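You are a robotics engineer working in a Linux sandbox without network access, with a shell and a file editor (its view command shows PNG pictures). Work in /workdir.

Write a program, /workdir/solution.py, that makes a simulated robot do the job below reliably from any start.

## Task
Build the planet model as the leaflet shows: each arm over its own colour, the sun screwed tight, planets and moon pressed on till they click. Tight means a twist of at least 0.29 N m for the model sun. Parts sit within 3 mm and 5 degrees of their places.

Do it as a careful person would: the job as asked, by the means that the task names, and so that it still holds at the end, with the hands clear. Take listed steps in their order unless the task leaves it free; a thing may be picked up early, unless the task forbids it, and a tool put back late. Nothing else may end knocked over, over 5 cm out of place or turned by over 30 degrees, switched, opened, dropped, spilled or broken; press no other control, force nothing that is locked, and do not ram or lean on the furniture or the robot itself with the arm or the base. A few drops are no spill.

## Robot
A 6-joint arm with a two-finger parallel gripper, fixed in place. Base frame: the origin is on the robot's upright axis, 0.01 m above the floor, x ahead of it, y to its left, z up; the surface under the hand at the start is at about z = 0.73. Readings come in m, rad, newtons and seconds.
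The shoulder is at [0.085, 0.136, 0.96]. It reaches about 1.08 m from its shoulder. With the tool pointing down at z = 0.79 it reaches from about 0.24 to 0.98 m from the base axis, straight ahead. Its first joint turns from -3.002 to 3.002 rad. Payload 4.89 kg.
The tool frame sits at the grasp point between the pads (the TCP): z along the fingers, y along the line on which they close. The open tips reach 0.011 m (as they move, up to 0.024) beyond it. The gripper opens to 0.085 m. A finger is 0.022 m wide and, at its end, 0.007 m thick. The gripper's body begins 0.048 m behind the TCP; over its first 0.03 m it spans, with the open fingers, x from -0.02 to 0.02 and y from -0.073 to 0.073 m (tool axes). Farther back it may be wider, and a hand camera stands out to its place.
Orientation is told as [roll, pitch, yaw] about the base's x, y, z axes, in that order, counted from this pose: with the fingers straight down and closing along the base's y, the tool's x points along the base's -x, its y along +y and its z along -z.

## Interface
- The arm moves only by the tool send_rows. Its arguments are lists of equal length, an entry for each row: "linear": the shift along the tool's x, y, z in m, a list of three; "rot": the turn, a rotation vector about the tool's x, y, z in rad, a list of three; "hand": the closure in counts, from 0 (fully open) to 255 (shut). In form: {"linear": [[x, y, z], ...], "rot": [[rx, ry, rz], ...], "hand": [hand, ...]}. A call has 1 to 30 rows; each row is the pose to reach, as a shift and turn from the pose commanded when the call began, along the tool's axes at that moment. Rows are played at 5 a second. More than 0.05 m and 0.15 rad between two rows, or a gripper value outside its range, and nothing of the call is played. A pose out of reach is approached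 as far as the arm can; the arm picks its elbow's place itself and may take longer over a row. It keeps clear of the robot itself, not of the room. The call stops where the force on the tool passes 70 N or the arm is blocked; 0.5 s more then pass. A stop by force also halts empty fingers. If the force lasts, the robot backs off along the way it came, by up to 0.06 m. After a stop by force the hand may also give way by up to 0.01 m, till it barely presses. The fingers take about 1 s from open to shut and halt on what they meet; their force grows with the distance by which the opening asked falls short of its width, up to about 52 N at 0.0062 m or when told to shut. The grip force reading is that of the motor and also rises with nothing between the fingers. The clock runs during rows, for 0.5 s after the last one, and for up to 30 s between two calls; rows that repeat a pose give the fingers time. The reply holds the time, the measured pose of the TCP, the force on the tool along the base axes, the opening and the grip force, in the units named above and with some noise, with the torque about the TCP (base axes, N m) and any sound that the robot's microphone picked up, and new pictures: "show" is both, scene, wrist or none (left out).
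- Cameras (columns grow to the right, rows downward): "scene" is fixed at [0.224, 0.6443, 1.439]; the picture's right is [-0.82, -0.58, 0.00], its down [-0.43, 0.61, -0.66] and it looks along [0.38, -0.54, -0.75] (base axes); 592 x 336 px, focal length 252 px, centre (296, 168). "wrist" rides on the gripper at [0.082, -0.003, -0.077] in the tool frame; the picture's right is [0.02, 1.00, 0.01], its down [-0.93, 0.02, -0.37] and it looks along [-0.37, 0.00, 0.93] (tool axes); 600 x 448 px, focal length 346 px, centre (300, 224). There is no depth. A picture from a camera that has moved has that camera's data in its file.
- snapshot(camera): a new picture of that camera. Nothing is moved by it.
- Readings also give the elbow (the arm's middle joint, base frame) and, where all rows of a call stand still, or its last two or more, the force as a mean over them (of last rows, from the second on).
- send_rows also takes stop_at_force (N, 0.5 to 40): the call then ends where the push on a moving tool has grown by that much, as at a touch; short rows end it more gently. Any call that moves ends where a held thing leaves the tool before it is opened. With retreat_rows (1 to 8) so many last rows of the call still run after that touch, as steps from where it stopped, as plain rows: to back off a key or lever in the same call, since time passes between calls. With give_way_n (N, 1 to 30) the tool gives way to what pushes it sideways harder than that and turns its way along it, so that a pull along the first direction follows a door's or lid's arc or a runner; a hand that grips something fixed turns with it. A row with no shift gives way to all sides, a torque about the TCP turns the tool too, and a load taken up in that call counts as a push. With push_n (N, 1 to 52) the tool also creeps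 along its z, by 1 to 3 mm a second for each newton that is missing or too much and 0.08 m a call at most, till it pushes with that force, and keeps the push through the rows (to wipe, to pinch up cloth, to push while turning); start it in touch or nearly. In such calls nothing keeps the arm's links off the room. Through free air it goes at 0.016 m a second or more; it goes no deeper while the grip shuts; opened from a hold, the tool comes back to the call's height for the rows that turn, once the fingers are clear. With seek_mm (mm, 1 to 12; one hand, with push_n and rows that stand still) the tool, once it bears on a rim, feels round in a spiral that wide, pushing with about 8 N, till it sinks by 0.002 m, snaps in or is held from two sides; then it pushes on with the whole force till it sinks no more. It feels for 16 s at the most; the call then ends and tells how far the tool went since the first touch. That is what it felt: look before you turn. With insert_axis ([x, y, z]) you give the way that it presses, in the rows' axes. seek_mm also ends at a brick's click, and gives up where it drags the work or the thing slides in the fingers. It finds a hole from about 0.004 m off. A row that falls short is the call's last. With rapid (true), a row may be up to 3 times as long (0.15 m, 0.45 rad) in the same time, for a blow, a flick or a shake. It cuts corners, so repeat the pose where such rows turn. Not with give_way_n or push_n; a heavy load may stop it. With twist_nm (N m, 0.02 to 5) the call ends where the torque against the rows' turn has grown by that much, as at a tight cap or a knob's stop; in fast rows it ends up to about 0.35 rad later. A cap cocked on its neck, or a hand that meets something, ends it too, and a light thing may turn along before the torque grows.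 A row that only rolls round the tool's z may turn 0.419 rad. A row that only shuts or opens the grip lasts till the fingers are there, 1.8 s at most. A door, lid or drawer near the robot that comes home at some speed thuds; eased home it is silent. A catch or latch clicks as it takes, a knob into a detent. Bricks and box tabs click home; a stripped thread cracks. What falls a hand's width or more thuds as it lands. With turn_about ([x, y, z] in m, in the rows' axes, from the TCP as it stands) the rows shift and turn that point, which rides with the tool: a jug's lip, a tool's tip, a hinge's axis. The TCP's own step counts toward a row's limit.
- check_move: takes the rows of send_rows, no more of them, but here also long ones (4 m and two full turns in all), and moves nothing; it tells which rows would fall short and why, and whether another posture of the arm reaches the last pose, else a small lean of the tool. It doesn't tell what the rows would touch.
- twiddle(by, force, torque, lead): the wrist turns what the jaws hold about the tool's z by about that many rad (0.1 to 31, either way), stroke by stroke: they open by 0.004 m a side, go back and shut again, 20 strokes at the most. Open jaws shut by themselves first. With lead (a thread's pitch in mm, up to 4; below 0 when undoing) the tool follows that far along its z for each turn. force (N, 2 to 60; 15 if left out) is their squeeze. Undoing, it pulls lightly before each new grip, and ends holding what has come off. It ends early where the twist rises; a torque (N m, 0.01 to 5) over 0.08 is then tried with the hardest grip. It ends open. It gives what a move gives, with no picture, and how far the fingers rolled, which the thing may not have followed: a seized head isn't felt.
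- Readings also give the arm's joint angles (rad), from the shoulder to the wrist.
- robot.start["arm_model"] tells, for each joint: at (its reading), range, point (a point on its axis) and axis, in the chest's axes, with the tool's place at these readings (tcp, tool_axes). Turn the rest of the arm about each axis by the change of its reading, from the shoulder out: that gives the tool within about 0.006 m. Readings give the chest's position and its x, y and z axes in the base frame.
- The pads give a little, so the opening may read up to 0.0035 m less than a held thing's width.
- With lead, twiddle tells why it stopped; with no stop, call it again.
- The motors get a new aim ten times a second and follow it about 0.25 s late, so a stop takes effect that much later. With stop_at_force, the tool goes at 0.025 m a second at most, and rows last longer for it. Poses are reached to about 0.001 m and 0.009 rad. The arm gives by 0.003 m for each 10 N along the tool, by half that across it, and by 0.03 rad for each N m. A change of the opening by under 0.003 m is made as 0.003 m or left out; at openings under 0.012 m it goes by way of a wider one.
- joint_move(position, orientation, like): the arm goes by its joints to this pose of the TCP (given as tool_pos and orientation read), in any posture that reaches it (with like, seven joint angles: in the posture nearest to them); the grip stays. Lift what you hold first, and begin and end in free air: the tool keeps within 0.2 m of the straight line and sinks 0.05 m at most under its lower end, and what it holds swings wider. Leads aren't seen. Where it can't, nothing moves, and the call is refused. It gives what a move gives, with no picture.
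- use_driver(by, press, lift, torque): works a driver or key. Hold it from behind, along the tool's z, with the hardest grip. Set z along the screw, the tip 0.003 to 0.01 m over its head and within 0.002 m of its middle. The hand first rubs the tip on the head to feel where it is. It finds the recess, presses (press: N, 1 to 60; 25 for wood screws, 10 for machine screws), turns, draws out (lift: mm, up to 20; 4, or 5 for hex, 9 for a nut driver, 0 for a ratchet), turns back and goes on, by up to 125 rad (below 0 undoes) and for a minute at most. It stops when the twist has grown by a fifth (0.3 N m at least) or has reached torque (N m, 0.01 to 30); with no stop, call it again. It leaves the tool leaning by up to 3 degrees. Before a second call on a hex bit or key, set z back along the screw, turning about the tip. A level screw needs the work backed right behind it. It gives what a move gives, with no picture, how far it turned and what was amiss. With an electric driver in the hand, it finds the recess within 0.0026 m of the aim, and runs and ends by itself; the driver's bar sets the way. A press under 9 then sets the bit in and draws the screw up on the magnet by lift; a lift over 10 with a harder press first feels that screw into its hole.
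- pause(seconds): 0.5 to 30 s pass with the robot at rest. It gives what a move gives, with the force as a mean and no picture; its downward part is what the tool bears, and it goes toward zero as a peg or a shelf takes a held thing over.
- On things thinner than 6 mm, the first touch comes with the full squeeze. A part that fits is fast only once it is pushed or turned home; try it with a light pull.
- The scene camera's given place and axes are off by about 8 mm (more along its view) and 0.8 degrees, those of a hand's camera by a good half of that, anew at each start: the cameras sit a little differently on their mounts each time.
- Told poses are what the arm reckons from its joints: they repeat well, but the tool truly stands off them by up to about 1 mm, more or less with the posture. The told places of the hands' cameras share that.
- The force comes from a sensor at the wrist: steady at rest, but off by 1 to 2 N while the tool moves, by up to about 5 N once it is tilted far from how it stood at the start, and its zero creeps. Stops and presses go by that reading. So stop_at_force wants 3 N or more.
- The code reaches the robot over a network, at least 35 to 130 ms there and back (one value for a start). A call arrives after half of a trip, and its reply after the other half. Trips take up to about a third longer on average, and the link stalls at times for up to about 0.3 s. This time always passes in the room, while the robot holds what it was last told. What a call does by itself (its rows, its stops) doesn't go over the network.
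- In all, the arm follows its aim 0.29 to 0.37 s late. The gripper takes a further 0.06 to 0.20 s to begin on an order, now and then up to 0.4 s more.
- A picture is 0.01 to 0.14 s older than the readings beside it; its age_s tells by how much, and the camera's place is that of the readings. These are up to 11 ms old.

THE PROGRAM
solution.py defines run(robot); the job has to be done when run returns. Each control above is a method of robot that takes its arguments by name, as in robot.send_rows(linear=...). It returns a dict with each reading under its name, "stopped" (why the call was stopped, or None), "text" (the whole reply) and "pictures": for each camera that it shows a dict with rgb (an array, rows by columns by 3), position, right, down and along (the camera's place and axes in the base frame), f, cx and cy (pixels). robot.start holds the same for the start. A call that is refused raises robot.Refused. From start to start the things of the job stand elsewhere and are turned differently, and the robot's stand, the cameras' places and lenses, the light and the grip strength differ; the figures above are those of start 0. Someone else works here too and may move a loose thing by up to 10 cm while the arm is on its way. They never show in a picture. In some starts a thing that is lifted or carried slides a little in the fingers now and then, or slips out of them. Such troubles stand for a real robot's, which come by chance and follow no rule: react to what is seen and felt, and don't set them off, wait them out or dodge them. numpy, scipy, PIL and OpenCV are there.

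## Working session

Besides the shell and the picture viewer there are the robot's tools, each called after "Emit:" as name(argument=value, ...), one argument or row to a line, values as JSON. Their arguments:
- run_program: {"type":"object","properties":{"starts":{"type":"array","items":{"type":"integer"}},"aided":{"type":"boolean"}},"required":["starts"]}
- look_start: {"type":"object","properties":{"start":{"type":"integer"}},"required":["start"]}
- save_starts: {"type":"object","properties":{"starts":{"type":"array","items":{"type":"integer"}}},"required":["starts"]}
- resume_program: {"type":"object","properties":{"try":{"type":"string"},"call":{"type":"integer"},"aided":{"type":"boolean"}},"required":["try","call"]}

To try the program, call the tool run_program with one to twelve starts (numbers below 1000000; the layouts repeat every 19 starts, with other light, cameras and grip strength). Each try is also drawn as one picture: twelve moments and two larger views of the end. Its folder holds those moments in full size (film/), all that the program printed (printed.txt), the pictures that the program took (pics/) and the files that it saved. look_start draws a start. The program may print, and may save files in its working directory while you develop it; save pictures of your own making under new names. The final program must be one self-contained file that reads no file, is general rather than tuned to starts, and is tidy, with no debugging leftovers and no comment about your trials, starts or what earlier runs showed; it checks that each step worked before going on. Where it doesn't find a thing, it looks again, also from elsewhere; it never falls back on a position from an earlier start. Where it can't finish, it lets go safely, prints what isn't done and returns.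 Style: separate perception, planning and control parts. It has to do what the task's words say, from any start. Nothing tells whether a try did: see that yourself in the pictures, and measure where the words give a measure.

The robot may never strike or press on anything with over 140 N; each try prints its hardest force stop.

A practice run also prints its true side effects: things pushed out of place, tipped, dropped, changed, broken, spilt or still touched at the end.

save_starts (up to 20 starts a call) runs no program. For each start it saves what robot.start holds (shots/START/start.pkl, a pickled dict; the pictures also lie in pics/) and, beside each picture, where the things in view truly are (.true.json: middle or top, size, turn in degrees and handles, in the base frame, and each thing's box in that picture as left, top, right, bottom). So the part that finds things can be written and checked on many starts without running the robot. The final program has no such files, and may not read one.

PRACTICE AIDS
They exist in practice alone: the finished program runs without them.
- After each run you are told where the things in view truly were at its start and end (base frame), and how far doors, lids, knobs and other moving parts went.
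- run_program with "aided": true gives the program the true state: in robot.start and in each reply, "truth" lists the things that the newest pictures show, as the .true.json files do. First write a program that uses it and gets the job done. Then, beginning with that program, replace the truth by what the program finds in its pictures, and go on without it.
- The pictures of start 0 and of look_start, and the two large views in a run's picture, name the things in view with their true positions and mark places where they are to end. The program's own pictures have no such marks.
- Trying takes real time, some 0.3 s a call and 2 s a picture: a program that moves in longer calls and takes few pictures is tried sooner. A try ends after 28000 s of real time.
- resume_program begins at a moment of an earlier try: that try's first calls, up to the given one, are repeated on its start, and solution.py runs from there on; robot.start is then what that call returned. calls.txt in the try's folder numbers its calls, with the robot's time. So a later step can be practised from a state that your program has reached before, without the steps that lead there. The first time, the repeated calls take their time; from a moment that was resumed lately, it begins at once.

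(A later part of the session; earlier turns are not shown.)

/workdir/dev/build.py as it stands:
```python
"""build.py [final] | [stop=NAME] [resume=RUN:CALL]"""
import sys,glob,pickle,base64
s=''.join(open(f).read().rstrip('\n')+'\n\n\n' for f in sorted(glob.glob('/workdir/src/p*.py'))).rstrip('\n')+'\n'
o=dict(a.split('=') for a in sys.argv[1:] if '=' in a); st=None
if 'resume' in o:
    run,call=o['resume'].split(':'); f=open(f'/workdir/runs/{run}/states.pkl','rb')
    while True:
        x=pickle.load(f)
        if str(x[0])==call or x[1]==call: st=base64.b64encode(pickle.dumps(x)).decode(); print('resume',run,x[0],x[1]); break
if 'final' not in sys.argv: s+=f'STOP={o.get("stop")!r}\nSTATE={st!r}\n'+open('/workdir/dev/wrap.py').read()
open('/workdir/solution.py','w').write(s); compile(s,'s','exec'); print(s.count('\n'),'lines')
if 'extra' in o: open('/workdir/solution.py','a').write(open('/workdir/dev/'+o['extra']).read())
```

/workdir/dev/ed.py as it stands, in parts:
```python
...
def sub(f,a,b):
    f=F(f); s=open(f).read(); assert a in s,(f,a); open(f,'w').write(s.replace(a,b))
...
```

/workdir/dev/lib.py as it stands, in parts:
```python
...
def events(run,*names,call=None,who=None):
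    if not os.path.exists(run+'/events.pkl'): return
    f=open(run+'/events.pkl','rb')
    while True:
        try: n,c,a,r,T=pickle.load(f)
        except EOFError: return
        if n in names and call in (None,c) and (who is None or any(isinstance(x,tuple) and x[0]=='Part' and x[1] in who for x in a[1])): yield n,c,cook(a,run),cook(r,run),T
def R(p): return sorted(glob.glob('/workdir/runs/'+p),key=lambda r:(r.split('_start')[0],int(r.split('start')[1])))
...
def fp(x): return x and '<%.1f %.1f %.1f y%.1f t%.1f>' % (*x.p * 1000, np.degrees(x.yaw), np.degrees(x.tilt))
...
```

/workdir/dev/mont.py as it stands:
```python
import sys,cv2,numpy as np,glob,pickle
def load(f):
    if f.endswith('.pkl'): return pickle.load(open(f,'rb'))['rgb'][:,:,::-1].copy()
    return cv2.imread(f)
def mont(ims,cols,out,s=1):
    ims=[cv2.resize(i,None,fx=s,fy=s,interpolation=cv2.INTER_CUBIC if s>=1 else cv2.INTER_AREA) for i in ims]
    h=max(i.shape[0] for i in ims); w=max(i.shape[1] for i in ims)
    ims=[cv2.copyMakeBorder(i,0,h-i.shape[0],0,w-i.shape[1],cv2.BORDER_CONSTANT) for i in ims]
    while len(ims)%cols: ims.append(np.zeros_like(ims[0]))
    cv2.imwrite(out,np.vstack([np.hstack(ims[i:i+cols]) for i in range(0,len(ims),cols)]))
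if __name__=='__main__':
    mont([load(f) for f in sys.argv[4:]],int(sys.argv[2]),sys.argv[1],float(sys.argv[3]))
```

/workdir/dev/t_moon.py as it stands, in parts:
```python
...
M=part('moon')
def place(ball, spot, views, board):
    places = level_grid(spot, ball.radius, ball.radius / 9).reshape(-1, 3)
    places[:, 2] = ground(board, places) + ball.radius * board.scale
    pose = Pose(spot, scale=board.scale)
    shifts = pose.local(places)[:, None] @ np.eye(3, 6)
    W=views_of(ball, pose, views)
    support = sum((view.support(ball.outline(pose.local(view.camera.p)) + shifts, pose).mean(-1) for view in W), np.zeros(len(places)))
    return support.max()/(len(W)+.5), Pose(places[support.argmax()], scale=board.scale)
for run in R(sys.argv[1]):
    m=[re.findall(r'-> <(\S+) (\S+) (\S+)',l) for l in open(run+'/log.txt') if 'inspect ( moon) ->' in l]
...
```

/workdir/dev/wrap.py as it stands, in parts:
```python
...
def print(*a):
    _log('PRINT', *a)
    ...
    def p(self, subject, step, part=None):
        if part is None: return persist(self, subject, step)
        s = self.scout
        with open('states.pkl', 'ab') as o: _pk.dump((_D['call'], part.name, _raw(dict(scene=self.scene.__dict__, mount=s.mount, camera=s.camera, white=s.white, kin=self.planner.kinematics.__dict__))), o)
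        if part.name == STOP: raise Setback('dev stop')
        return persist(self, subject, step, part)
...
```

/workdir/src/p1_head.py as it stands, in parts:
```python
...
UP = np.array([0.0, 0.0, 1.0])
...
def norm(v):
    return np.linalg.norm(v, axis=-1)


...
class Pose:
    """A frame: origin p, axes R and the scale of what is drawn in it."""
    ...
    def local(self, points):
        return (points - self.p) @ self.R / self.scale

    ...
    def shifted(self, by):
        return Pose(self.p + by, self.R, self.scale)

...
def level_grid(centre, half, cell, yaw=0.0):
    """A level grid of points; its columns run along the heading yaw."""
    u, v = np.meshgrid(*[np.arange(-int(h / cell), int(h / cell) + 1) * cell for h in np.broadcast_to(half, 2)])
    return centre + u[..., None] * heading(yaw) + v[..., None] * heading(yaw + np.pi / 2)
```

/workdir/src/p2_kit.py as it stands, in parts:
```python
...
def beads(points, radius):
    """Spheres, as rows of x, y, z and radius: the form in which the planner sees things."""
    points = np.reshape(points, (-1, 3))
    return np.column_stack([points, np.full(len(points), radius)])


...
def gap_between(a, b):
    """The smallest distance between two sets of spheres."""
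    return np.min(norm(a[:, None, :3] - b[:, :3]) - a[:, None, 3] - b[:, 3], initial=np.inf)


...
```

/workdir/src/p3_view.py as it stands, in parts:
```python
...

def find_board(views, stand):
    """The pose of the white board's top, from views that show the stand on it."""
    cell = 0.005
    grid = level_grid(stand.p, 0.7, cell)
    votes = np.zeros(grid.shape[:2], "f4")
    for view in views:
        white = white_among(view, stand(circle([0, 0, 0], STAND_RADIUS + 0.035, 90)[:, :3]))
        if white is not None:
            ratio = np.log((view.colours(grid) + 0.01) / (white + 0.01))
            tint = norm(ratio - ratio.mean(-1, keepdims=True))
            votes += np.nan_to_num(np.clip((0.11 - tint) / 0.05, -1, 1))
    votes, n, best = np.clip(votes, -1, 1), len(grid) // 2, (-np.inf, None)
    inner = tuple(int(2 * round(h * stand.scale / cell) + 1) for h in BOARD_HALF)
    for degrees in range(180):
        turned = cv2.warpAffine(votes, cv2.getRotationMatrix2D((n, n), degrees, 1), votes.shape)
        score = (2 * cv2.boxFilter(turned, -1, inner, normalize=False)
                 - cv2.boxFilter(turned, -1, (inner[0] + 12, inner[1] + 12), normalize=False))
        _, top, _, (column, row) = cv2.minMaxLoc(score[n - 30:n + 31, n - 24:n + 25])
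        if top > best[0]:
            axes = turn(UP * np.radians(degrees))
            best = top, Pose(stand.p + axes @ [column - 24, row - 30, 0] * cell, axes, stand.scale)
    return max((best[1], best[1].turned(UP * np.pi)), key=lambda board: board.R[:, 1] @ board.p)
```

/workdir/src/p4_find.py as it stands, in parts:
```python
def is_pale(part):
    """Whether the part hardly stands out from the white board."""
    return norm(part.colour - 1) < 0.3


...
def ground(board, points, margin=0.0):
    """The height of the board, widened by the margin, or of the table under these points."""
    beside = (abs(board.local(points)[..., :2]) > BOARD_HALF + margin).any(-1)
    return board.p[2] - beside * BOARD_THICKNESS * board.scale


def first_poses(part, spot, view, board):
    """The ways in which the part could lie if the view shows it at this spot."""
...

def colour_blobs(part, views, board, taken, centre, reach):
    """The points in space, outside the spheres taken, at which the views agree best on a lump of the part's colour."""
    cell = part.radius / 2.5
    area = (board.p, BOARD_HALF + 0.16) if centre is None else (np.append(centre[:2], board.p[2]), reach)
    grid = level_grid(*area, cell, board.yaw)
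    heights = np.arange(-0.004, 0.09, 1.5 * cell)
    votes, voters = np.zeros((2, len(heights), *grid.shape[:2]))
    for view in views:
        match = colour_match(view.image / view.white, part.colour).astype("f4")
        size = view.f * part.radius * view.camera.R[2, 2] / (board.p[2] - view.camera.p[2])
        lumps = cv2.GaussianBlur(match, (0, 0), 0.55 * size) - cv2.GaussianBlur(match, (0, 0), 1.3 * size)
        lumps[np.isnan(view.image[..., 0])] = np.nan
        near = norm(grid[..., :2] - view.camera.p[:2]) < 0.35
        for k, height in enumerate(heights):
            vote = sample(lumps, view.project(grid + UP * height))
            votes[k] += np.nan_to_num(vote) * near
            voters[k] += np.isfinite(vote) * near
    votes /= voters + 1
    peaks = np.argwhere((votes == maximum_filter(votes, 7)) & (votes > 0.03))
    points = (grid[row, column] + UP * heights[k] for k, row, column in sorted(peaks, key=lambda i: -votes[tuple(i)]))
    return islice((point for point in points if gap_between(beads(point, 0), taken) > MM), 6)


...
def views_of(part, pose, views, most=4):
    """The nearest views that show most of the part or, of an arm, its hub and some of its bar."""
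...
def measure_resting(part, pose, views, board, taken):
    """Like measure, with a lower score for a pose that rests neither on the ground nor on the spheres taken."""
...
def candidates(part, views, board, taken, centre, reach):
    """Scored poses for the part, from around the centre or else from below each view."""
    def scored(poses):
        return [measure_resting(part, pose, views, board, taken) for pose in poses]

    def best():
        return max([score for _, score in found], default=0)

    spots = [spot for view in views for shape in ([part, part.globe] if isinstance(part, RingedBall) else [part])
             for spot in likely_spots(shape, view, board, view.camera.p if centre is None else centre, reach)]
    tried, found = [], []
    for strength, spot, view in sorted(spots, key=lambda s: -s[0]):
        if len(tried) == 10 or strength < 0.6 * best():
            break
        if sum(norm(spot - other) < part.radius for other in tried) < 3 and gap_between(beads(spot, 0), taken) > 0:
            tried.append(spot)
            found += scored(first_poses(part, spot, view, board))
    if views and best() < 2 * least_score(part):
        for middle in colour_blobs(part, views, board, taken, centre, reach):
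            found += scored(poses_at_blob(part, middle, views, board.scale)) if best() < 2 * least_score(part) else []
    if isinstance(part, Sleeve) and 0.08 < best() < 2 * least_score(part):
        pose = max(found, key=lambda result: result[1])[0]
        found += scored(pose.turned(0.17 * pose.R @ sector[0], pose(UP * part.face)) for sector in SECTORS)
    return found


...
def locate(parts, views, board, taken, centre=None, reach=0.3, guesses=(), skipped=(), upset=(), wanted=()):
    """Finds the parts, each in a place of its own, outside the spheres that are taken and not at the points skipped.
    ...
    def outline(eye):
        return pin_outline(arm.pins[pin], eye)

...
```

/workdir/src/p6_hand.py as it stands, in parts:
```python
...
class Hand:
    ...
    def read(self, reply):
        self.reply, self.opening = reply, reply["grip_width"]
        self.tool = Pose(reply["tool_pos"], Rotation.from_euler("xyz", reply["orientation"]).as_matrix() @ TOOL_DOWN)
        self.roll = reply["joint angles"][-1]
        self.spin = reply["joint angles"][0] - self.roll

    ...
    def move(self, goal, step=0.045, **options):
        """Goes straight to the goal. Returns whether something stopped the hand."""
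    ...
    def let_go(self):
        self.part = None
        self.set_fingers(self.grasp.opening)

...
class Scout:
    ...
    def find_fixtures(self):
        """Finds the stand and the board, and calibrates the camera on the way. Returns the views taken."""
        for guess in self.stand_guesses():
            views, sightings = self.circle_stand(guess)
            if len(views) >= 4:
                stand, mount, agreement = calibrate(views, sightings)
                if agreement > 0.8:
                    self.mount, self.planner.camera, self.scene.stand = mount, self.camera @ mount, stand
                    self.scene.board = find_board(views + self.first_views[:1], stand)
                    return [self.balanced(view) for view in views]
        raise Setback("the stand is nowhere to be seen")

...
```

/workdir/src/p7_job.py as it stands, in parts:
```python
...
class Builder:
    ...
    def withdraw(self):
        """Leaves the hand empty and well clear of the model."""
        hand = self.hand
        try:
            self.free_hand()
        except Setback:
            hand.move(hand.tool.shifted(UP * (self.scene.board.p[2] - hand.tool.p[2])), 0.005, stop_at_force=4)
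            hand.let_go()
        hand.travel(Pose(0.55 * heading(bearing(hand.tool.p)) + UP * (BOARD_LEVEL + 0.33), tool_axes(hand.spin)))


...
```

View /workdir/tmp/m.png

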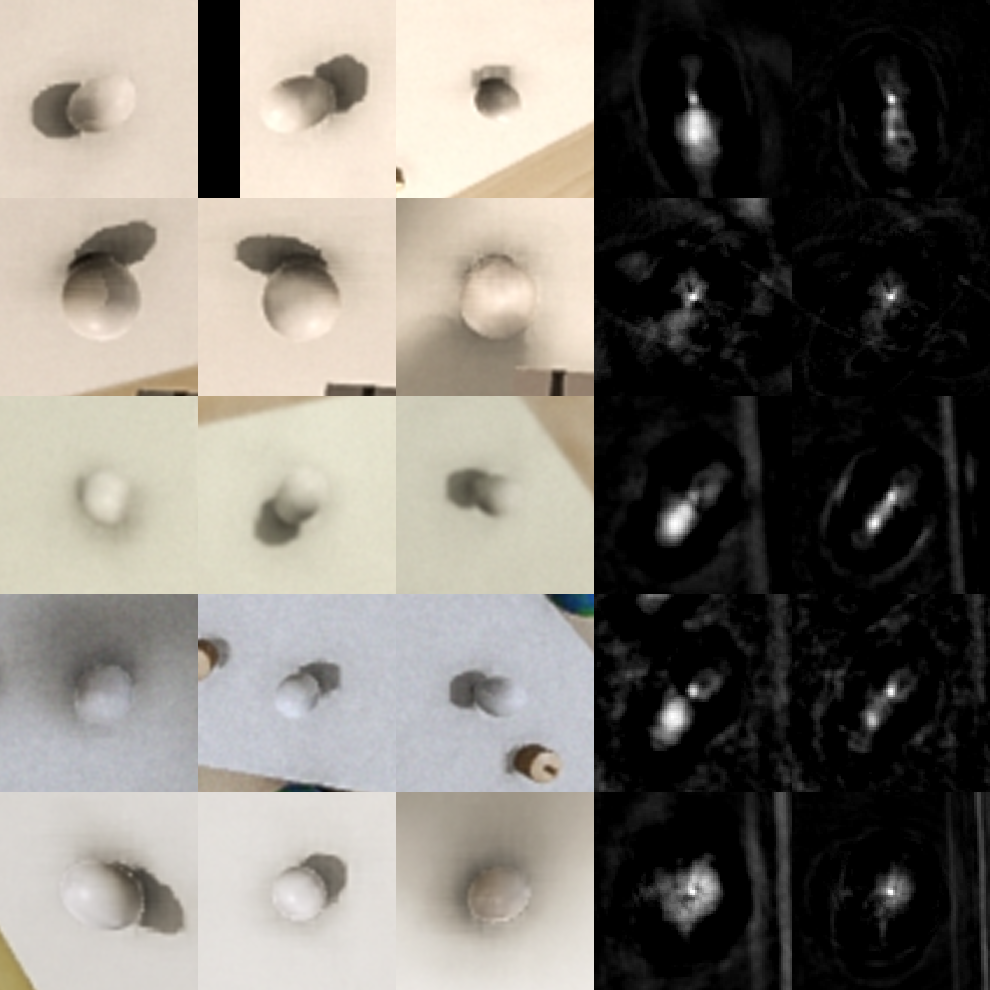

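```bash
cd /workdir/dev && python - <<'E'
s=open('t_moon.py').read()
a=s.index('def place'); b=s.index('for run in')
s=s[:a]+'''def place(ball, spot, views, board):
    pose, places = Pose(spot, scale=board.scale), level_grid(spot, 1.3 * ball.radius, ball.radius / 10)
    places[..., 2] = ground(board, places) + ball.foot * board.scale
    shifts, support, views = pose.local(places)[:, :, None] @ np.eye(3, 6), 0 * places[..., 0], views_of(ball, pose, views)
    for view in views:
        support += view.support(ball.outline(pose.local(view.camera.p)) + shifts, pose).mean(-1) / (len(views) + 0.5)
    peaks = support - 0.75 * cv2.GaussianBlur(support, (0, 0), 2)
    return peaks.max(), Pose(places.reshape(-1, 3)[peaks.argmax()], scale=board.scale)
'''+s[b:]
s=s.replace("[:80]","[:60]")
open('t_moon.py','w').write(s)
E
(timeout 550 python t_moon.py '03[67]*' > ../tmp/a.txt &  timeout 550 python t_moon.py '03[35]*' > ../tmp/b.txt; wait); cat ../tmp/b.txt ../tmp/a.txt | grep -v "spot rank 0 new rank 0 0"
```

```text
033_start58 old err 0 spot rank 1 new rank 9 0 true 0.34 false 0.10 sup true 0.21 false 0.17 t 2.8 1.1
033_start61 old err 0 spot rank 1 new rank 6 0 true 0.30 false 0.23 sup true 0.21 false 0.19 t 2.0 1.0
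033_start63 old err 164 spot rank None new rank None None true 0.00 false 0.24 sup true 0.00 false 0.16 t 1.8 1.2
033_start65 old err -1 spot rank 1 new rank 4 0 true 0.27 false 0.11 sup true 0.18 false 0.13 t 2.0 1.2
035_start69 old err 247 spot rank None new rank None None true 0.00 false 0.28 sup true 0.00 false 0.21 t 2.0 1.2
035_start70 old err 2 spot rank 6 new rank 7 0 true 0.32 false 0.15 sup true 0.19 false 0.14 t 2.3 1.2
035_start72 old err 1 spot rank 1 new rank 8 1 true 0.34 false 0.19 sup true 0.20 false 0.23 t 1.9 1.1
035_start73 old err -1 spot rank 16 new rank 3 0 true 0.31 false 0.23 sup true 0.20 false 0.20 t 1.9 1.1
035_start76 old err 2 spot rank 2 new rank 1 0 true 0.48 false 0.21 sup true 0.26 false 0.21 t 2.0 1.1
035_start77 old err 0 spot rank 2 new rank 0 0 true 0.34 false 0.15 sup true 0.23 false 0.16 t 2.7 1.2
035_start79 old err 0 spot rank 0 new rank 4 1 true 0.42 false 0.19 sup true 0.20 false 0.21 t 1.9 1.0
036_start69 old err 242 spot rank None new rank None None true 0.00 false 0.28 sup true 0.00 false 0.18 t 2.3 1.0
036_start80 old err 2 spot rank 2 new rank 3 0 true 0.41 false 0.17 sup true 0.24 false 0.16 t 2.1 0.9
036_start82 old err 0 spot rank 1 new rank 0 0 true 0.44 false 0.23 sup true 0.30 false 0.15 t 1.9 1.2
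036_start87 old err 52 spot rank None new rank None None true 0.00 false 0.45 sup true 0.00 false 0.28 t 2.0 1.1
036_start88 old err 0 spot rank 1 new rank 0 0 true 0.48 false 0.27 sup true 0.31 false 0.17 t 2.0 1.0
036_start89 old err 1 spot rank 0 new rank 8 6 true 0.37 false 0.28 sup true 0.20 false 0.31 t 2.4 1.0
037_start89 old err 142 spot rank 11 new rank 0 0 true 0.48 false 0.28 sup true 0.32 false 0.27 t 3.8 1.2
037_start90 old err 292 spot rank 11 new rank 0 0 true 0.37 false 0.31 sup true 0.25 false 0.22 t 2.0 1.0
037_start91 old err 1 spot rank 1 new rank 5 0 true 0.44 false 0.18 sup true 0.23 false 0.17 t 2.0 1.1
037_start96 old err 1 spot rank 0 new rank 2 0 true 0.42 false 0.42 sup true 0.26 false 0.19 t 2.6 1.2
037_start99 old err 0 spot rank 1 new rank 4 0 true 0.37 false 0.15 sup true 0.25 false 0.14 t 2.0 1.1
```

```bash
cd /workdir && sed -n 140,330p src/p5_plan.py; grep -n "LEAFLET" src/p2*.py; grep -n "def gap_between" -A8 src/p1*.py; cat dev/ed.py
```

```text
    def glide(self, a, b, step=0.045, angle=0.14):
        """Poses along the straight line from a to b, turning the way that the wrist has room for."""
        ends = []
        for tool in (a, b):
            tilt, spin = swing(-UP, tool.R[:, 2]), self.posture(tool).spin
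            ends.append([*tool.p, *tilt, spin + wrap(bearing(-turn(-tilt) @ tool.R[:, 0]) - spin)])
        change = np.subtract(*ends)
        count = int(max(norm(change[:3]) / step, (norm(change[3:6]) + abs(change[6])) / angle)) + 1
        return [Pose(x[:3], turn(x[3:6]) @ tool_axes(x[6])) for x in np.linspace(*ends, count + 1)[1:]]


class Scene:
    """What is known about the work: where the fixtures are, which parts lie loose and which are built in."""

    def __init__(self):
        self.stand = self.board = self.leaflet = None
        self.sectors, self.loose, self.built = {}, {}, []

    def expect_stand(self, stand):
        """Until the board is seen, takes it to lie under the stand, facing the robot."""
        self.stand, self.board = stand, Pose(stand.p, turn(UP * (bearing(stand.p) - np.pi / 2)))

    def seat(self, part):
        """The part's pose in the finished model."""
        if part in PLANETS:
            arm, pin = PLANETS[part]
            return self.seat(ARMS[arm]) @ Pose(ARMS[arm].pins[pin] + UP * (RISER_TOP + part.foot))
        below = sum(other.height for other in PARTS[:PARTS.index(part)])
        sector = self.sectors.get(part, self.sectors[SQUARE_ARM])
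        return self.stand @ Pose(UP * (COLLAR_TOP + below + part.foot), SECTORS[sector])

    def peg(self, part):
        """How far the post or pin reaches above the underside of the seated part."""
        if part in PLANETS:
            return PIN_TOP - RISER_TOP
        return self.stand(UP * (POST_TOP + part.foot))[2] - self.seat(part).p[2]

    def drop(self, part):
        """How far above its seat a part has to be let go, because the post would meet the palm."""
        return max(self.peg(part) - POST_BETWEEN_FINGERS, 0)

    def model(self, parts, drop=None):
        """These parts on the stand, as spheres, over the heights at which they may hang."""
        if drop is None:
            drop = min(map(self.drop, parts), default=0)
        lifts = np.outer(np.linspace(0, drop, int(np.ceil(drop / 0.03)) + 1), UP)
        bodies = [placed(part.body, self.seat(part).shifted(lift)) for part in parts for lift in lifts]
        return np.vstack([NOTHING, *bodies])

    def fixtures(self):
        """The stand, pegs and leaflet as spheres; a leaflet that wasn't seen counts as a wall behind the board."""
        leaflets = [self.leaflet] if self.leaflet else [self.board @ Pose([u, 0.2, 0]) for u in (-0.21, 0.21)]
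        a, b, c, _ = LEAFLET_CORNERS
        sheet = np.linspace(a, b, 19)[:, None] + np.linspace(0, c - b, 14)
        return np.vstack([placed(STAND_BODY, self.stand), beads(self.board(PEGS - UP * 2 * MM), PEG_RADIUS)]
                         + [beads(leaflet(sheet), 0.018) for leaflet in leaflets])

    def taken(self, but=None):
        """The loose parts, as spheres."""
        bodies = [placed(part.body, pose) for part, pose in self.loose.items() if part is not but]
        return np.vstack([NOTHING, *bodies])

    def obstacles(self, but=None, drop=None):
        return np.vstack([self.fixtures(), self.taken(but), self.model(self.built, drop)])


class Planner:
    """Chooses routes, viewpoints, grasps and places that the arm reaches without touching anything."""

    def __init__(self, scene, kinematics):
        self.scene, self.kinematics = scene, kinematics
        self.camera = HERE  # the wrist camera's pose in the tool frame
        self.vacated = {part: [] for part in PARTS}  # the poses from which each part had to be moved
        self.blocked = []  # tool poses on the way to which the fingers met something

    def room(self, tool, opening, obstacles, floor=0.0):
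        """How far the robot stays from the obstacles; negative where it would touch, be too low or not reach."""
        posture, boxes, board = self.kinematics.posture(tool), hand_boxes(opening), self.scene.board
        if posture.spare < 0 or posture.body[:, 2].min() < board.p[2] + floor + 0.08:
            return -1.0
        bottoms = tool(box_points(boxes))[..., 2].min(1)
        low = bottoms < board.p[2] + floor + BOX_MARGINS
        for count in (2, 8) if low.any() else ():
            points = tool(box_points(boxes[low], count))
            if ((points[..., 2] - ground(board, points, 2.5 * MM)).min(1) < floor + BOX_MARGINS[low]).any():
                return -1.0
        near = obstacles[(norm(obstacles[:, :3] - tool(-0.1 * UP)) < 0.19)
                         & (obstacles[:, 2] + obstacles[:, 3] > bottoms.min() - 0.03)]
        points = tool.local(near[:, None, :3])
        gaps = norm(np.maximum(boxes[:, 0] - points, points - boxes[:, 1]).clip(0)) - near[:, 3:] - BOX_MARGINS
        tall = obstacles[obstacles[:, 2] > posture.body[:, 2].min() - 0.11]
        return min(gaps.min(initial=0.03), gap_between(posture.body, tall))

    def access(self, tool, grasp, obstacles, side=UP):
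        """The cost of bringing the open hand to this pose from this side and closing it on the part there."""
        if self.kinematics.posture(tool).spare < 0.08:
            return np.inf
        room = self.room(tool, grasp.width, obstacles)
        for distance in np.linspace(0, HOVER, 4 if side is UP else 8):
            if room >= 0:
                room = min(room, self.room(backed_off(tool, distance, side), grasp.opening, obstacles))
        return tightness(room, 5 * MM)

    def comes_free(self, part, tool, grasp, obstacles):
        """Whether the gripped part can be drawn out the way the hand came, and then lifted."""
        way = [backed_off(tool, distance, grasp.side) for distance in np.linspace(0, HOVER, 7)]
        way += [way[-1].shifted(UP * height) for height in np.arange(0.01, 0.1, 0.01)]
        gaps = [gap_between(placed(part.body, there @ grasp.held), obstacles) for there in way]
        return min(gaps) > min(gaps[0], 0) - 1.5 * MM

    def lift_off(self, part, tool, grasp):
        """The corners of the way out for a gripped part. One that lies by the table's front edge is drawn in first."""
        board, obstacles, load = self.scene.board, self.scene.obstacles(part), placed(part.body, grasp.held)
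        low, top = (backed_off(tool, distance, grasp.side) for distance in (BOARD_THICKNESS + 0.006, HOVER))
        wanted = EDGE_ROOM - BOARD_HALF[1] - board.local(tool(grasp.held.p))[1]
        for inward, aside in product(np.arange(wanted, 0.01, -0.015) if grasp.side is UP else [], (0, -0.7, 0.7)):
            shift = inward * board.R @ [aside, 1, 0]
            corners = [low, low.shifted(shift), top.shifted(shift)]
            way = [there for leg in zip(corners, corners[1:]) for there in self.kinematics.glide(*leg, 0.006)]
            if all(min(self.room(there, grasp.width, obstacles), gap_between(placed(load, there), obstacles)) > 0.006
                   for there in way):
                return corners
        return [top]

    def travel_room(self, tool, opening, load, obstacles):
        """The room round the hand and its load (spheres in the tool frame), up to as much as travel wants."""
        carried = placed(load, tool)
        lowest = np.min(carried[:, 2] - carried[:, 3], initial=tool(box_points(hand_boxes(opening)))[..., 2].min())
        tall = obstacles[obstacles[:, 2] + obstacles[:, 3] > lowest - TRAVEL_ROOM]
        height = lowest - self.scene.board.p[2]
        return min(self.room(tool, opening, tall), gap_between(carried, tall), height, TRAVEL_ROOM)

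    def route(self, start, goal, opening, load=NOTHING):
        """The corners of a low, clear way for the hand and its load, or None."""
        obstacles, board = self.scene.obstacles(), self.scene.board

        def room(tool):
            return self.travel_room(tool, opening, load, obstacles)

        def clear(a, b, wanted):
            way = self.kinematics.glide(a, b, 0.018, 0.08)
            spins = [self.kinematics.posture(tool).spin for tool in way]
            return (abs(np.diff(spins)) < 1).all() and all(room(tool) >= wanted for tool in way)

        def raised(tool, level):
            return self.kinematics.within_reach(tool.shifted(UP * max(level - tool.p[2], 0)))

        if self.kinematics.posture(goal).spare < 0:
            return None
        for detour, level in product((False, True), board.p[2] + TRAVEL_LEVELS):
            a, b = raised(start, level), raised(goal, level)
            way = self.kinematics.glide(a, b)
            corners = [a, Pose([*board.p[:2], level], way[len(way) // 2].R), b] if detour else [a, b]
            if (all(room(corner) >= TRAVEL_ROOM for corner in corners)
                    and all(clear(*leg, TRAVEL_ROOM) for leg in zip(corners, corners[1:]))
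                    and all(clear(end, top, min(room(end) - MM, 3 * MM)) for end, top in ((start, a), (goal, b)))):
                return [c for c in corners if min(norm(c.p - start.p), norm(c.p - goal.p)) > MM] + [goal]
        return None

    def carrying_route(self, start, goal, opening, load):
        """Like route, but keeps the load near the table for as long as the way toward the goal is clear."""
        direct = self.route(start, goal, opening, load)
        if not direct or max(corner.p[2] for corner in direct) < start.p[2] + 0.04:
            return direct
        obstacles, stops = self.scene.obstacles(), []
        for level, axes in product(self.scene.board.p[2] + TRAVEL_LEVELS[:2], (goal.R, start.R)):
            low = start.shifted(UP * max(level - start.p[2], 0))
            way = self.kinematics.glide(low, Pose([*goal.p[:2], low.p[2]], axes), 0.018, 0.08)
            free = list(takewhile(lambda tool: self.travel_room(tool, opening, load, obstacles) >= TRAVEL_ROOM, way))
            stops += free[:-4:-2]
        for stop in sorted(stops, key=lambda tool: norm(tool.p[:2] - goal.p[:2]) + tool.p[2]):
            legs = [self.route(a, b, opening, load) for a, b in ((start, stop), (stop, goal))]
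            if all(legs):
                return legs[0] + legs[1]
        return direct

    def viewpoints(self, tool, opening, point, distance, slant, yaw=None, seen=(), radius=0.0, side=None):
        """Tool poses, the best first, that aim the camera at the point: from that side, or from sides not yet seen."""
        obstacles, spin, camera = self.scene.obstacles(), self.kinematics.posture(tool).spin, self.camera
        yaw = spin if yaw is None else yaw
        options = []
        for tilt, azimuth in [(0, 0), *product((0.25, 0.5, 0.8, 1.1), yaw + np.arange(12) * np.pi / 6)]:
            look = heading(azimuth) * np.sin(tilt) - UP * np.cos(tilt)
            apart = min([norm(look - unit(point - view.camera.p)) for view in seen], default=2)
            amiss = max(1.4 * np.sin(slant) + 0.1 - apart, 0) if side is None else norm(look + side) + (apart < 0.2)
            options += [(abs(tilt - slant) + 3 * amiss + 2 * farther + 0.15 * abs(twist),
                         (look, distance * (1 + farther), yaw + twist))
                        for farther, twist in product((0, 0.15, 0.35, 0.6, 1), np.arange(-3, 5) * np.pi / 4)]

        def pose(look, away, facing):
8:LEAFLET_CORNERS = np.array([[-210, 0, 0], [210, 0, 0], [210, 187, 263], [-210, 187, 263]]) * MM
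import glob
def F(n): return glob.glob(f'/workdir/src/p{n}*.py')[0] if isinstance(n,int) else n
def sub(f,a,b):
    f=F(f); s=open(f).read(); assert a in s,(f,a); open(f,'w').write(s.replace(a,b))
def between(f,a,b,new):
    f=F(f); s=open(f).read(); i=s.index(a); j=s.index(b,i+1) if b else len(s); open(f,'w').write(s[:i]+new+s[j:])
```

```bash
cd /workdir && cat > tmp/e.py <<'E'
import sys; sys.path.insert(0,'/workdir/dev')
from ed import *
sub(4,'''def colour_blobs(''','''def in_sight(spot, view, taken):
    """Whether the spot lies outside the spheres taken, and not behind them."""
    sight = beads(np.linspace(spot, view.camera.p, 40), 0)
    return gap_between(sight[:1], taken) > 0 and gap_between(sight, taken) > -0.004


def outline_peak(ball, spot, views, board):
    """The pose near this spot at which the views agree most sharply on a ball's outline, and how sharply."""
    pose, places = Pose(spot, scale=board.scale), level_grid(spot, 1.3 * ball.radius, ball.radius / 10)
    places[..., 2] = ground(board, places) + ball.foot * board.scale
    shifts, support = pose.local(places)[:, :, None] @ np.eye(3, 6), np.zeros(places.shape[:2])
    views = views_of(ball, pose, views)
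    for view in views:
        support += view.support(ball.outline(pose.local(view.camera.p)) + shifts, pose).mean(-1) / (len(views) + 0.5)
    peaks = support - 0.75 * cv2.GaussianBlur(support, (0, 0), 2)
    return Pose(places.reshape(-1, 3)[peaks.argmax()], scale=board.scale), peaks.max()


def colour_blobs(''')
sub(4,'''    tried, found = [], []
    for strength, spot, view in sorted(spots, key=lambda s: -s[0]):
''','''    spots.sort(key=lambda spot: -spot[0])
    tried, found = [], []
    for strength, spot, view in spots:
''')
sub(4,'''< 3 and gap_between(beads(spot, 0), taken) > 0:
            tried.append(spot)
            found += scored(first_poses(part, spot, view, board))
''','''< 3 and in_sight(spot, view, taken):
            tried.append(spot)
            found += scored(first_poses(part, spot, view, board))
    if is_pale(part):  # in any one view its shadow stands out more than the part itself
        peaks = [outline_peak(part, spot, views, board) for _, spot, view in spots[:100] if in_sight(spot, view, taken)]
        found += scored(pose for pose, _ in nlargest(15, peaks, key=lambda peak: peak[1]))
''')
sub(6,"find_board(views + self.first_views[:1], stand)","find_board(views, stand)")
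E
python tmp/e.py; grep -n "STAND_BODY" -A2 src/p2*.py; grep -n "def gap_between" -A6 src/p*.py; grep -n "def beads" -A5 src/p*.py
cat > dev/t_reg.py <<'E'
from lib import *
for run in R(sys.argv[1]):
    t0=time.time(); N=0
    for n,c,a,r,T in events(run,'locate'):
        if not a[0]: continue
        a[6]=[tuple(g) for g in a[6]]
        q=locate(*a); N+=1
        for k in set(q)|set(r):
            if k not in q or k not in r or norm(q[k].p-r[k].p)>.002:
                sc=lambda P: P and (fp(P),round(float(measure_resting(k,P,a[1],a[2],a[3])[1]),2))
                print('  ',os.path.basename(run),c,k.name,'old',sc(r.get(k)),'new',sc(q.get(k)),flush=True)
    print(os.path.basename(run),N,'%.0f s'%(time.time()-t0),flush=True)
E
cd dev; (timeout 570 python t_reg.py '037_start9*' > ../tmp/a.txt 2>&1 &  timeout 570 python t_reg.py '035_start7*' > ../tmp/b.txt 2>&1; wait); cat ../tmp/b.txt ../tmp/a.txt
```

```text
196:STAND_BODY = np.vstack([beads(circle(UP * STAND_TOP / 2, r * MM, r // 2)[:, :3], STAND_TOP / 2) for r in (20, 50, 80)]
197-                       + [beads(np.linspace(UP * COLLAR_TOP, UP * (POST_TOP - 6 * MM), 16), 6 * MM)])
198-
src/p2_kit.py:49:def gap_between(a, b):
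src/p2_kit.py-50-    """The smallest distance between two sets of spheres."""
src/p2_kit.py-51-    return np.min(norm(a[:, None, :3] - b[:, :3]) - a[:, None, 3] - b[:, 3], initial=np.inf)
src/p2_kit.py-52-
src/p2_kit.py-53-
src/p2_kit.py-54-def attitudes(yaws, pitches):
src/p2_kit.py-55-    """The tool's axes for all these angles, given in degrees."""
src/p2_kit.py:39:def beads(points, radius):
src/p2_kit.py-40-    """Spheres, as rows of x, y, z and radius: the form in which the planner sees things."""
src/p2_kit.py-41-    points = np.reshape(points, (-1, 3))
src/p2_kit.py-42-    return np.column_stack([points, np.full(len(points), radius)])
src/p2_kit.py-43-
src/p2_kit.py-44-
035_start70 22 76 s
035_start71 31 112 s
   035_start72 51 Earth old ('<885.7 -176.1 748.8 y0.0 t0.0>', 0.55) new ('<884.3 -172.9 755.5 y0.0 t0.0>', 0.57)
035_start72 24 64 s
   035_start73 53 moon old None new ('<814.4 -61.5 757.5 y0.0 t0.0>', 0.31)
   035_start73 53 moon old ('<1019.1 28.0 748.6 y0.0 t0.0>', 0.21) new ('<814.4 -61.5 757.5 y0.0 t0.0>', 0.31)
035_start73 24 67 s
035_start74 23 76 s
035_start75 31 76 s
035_start76 21 59 s
   037_start90 55 moon old ('<814.8 -714.5 748.1 y0.0 t0.0>', 0.17) new ('<535.0 -632.4 756.7 y0.0 t0.0>', 0.38)
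   037_start90 80 moon old ('<758.3 -708.1 749.0 y0.0 t0.0>', 0.21) new None
   037_start90 92 moon old ('<595.5 -905.1 750.7 y0.0 t0.0>', 0.2) new None
   037_start90 154 moon old ('<537.1 -633.7 766.9 y0.0 t0.0>', 0.49) new ('<534.9 -631.8 758.1 y0.0 t0.0>', 0.38)
   037_start90 160 moon old None new ('<535.1 -631.9 758.0 y0.0 t0.0>', 0.32)
   037_start90 406 moon old None new ('<887.0 -192.4 760.1 y0.0 t0.0>', 0.14)
037_start90 45 261 s
037_start91 25 76 s
037_start92 21 42 s
037_start93 25 52 s
037_start94 23 50 s
037_start95 22 81 s
```

```bash
cd /workdir && cat > tmp/e.py <<'E'
import sys; sys.path.insert(0,'/workdir/dev')
from ed import *
sub(7,'''            hand.move(hand.tool.shifted(UP * (self.scene.board.p[2] - hand.tool.p[2])), 0.005, stop_at_force=4)
            hand.let_go()
''','''            above = hand.tool
            hand.move(above.shifted(UP * (self.scene.board.p[2] - above.p[2])), 0.005, stop_at_force=4)
            hand.let_go()
            hand.move(above, 0.012)
''')
E
python tmp/e.py; python dev/build.py; awk 'length>120' src/*.py
```

```text
2216 lines
```

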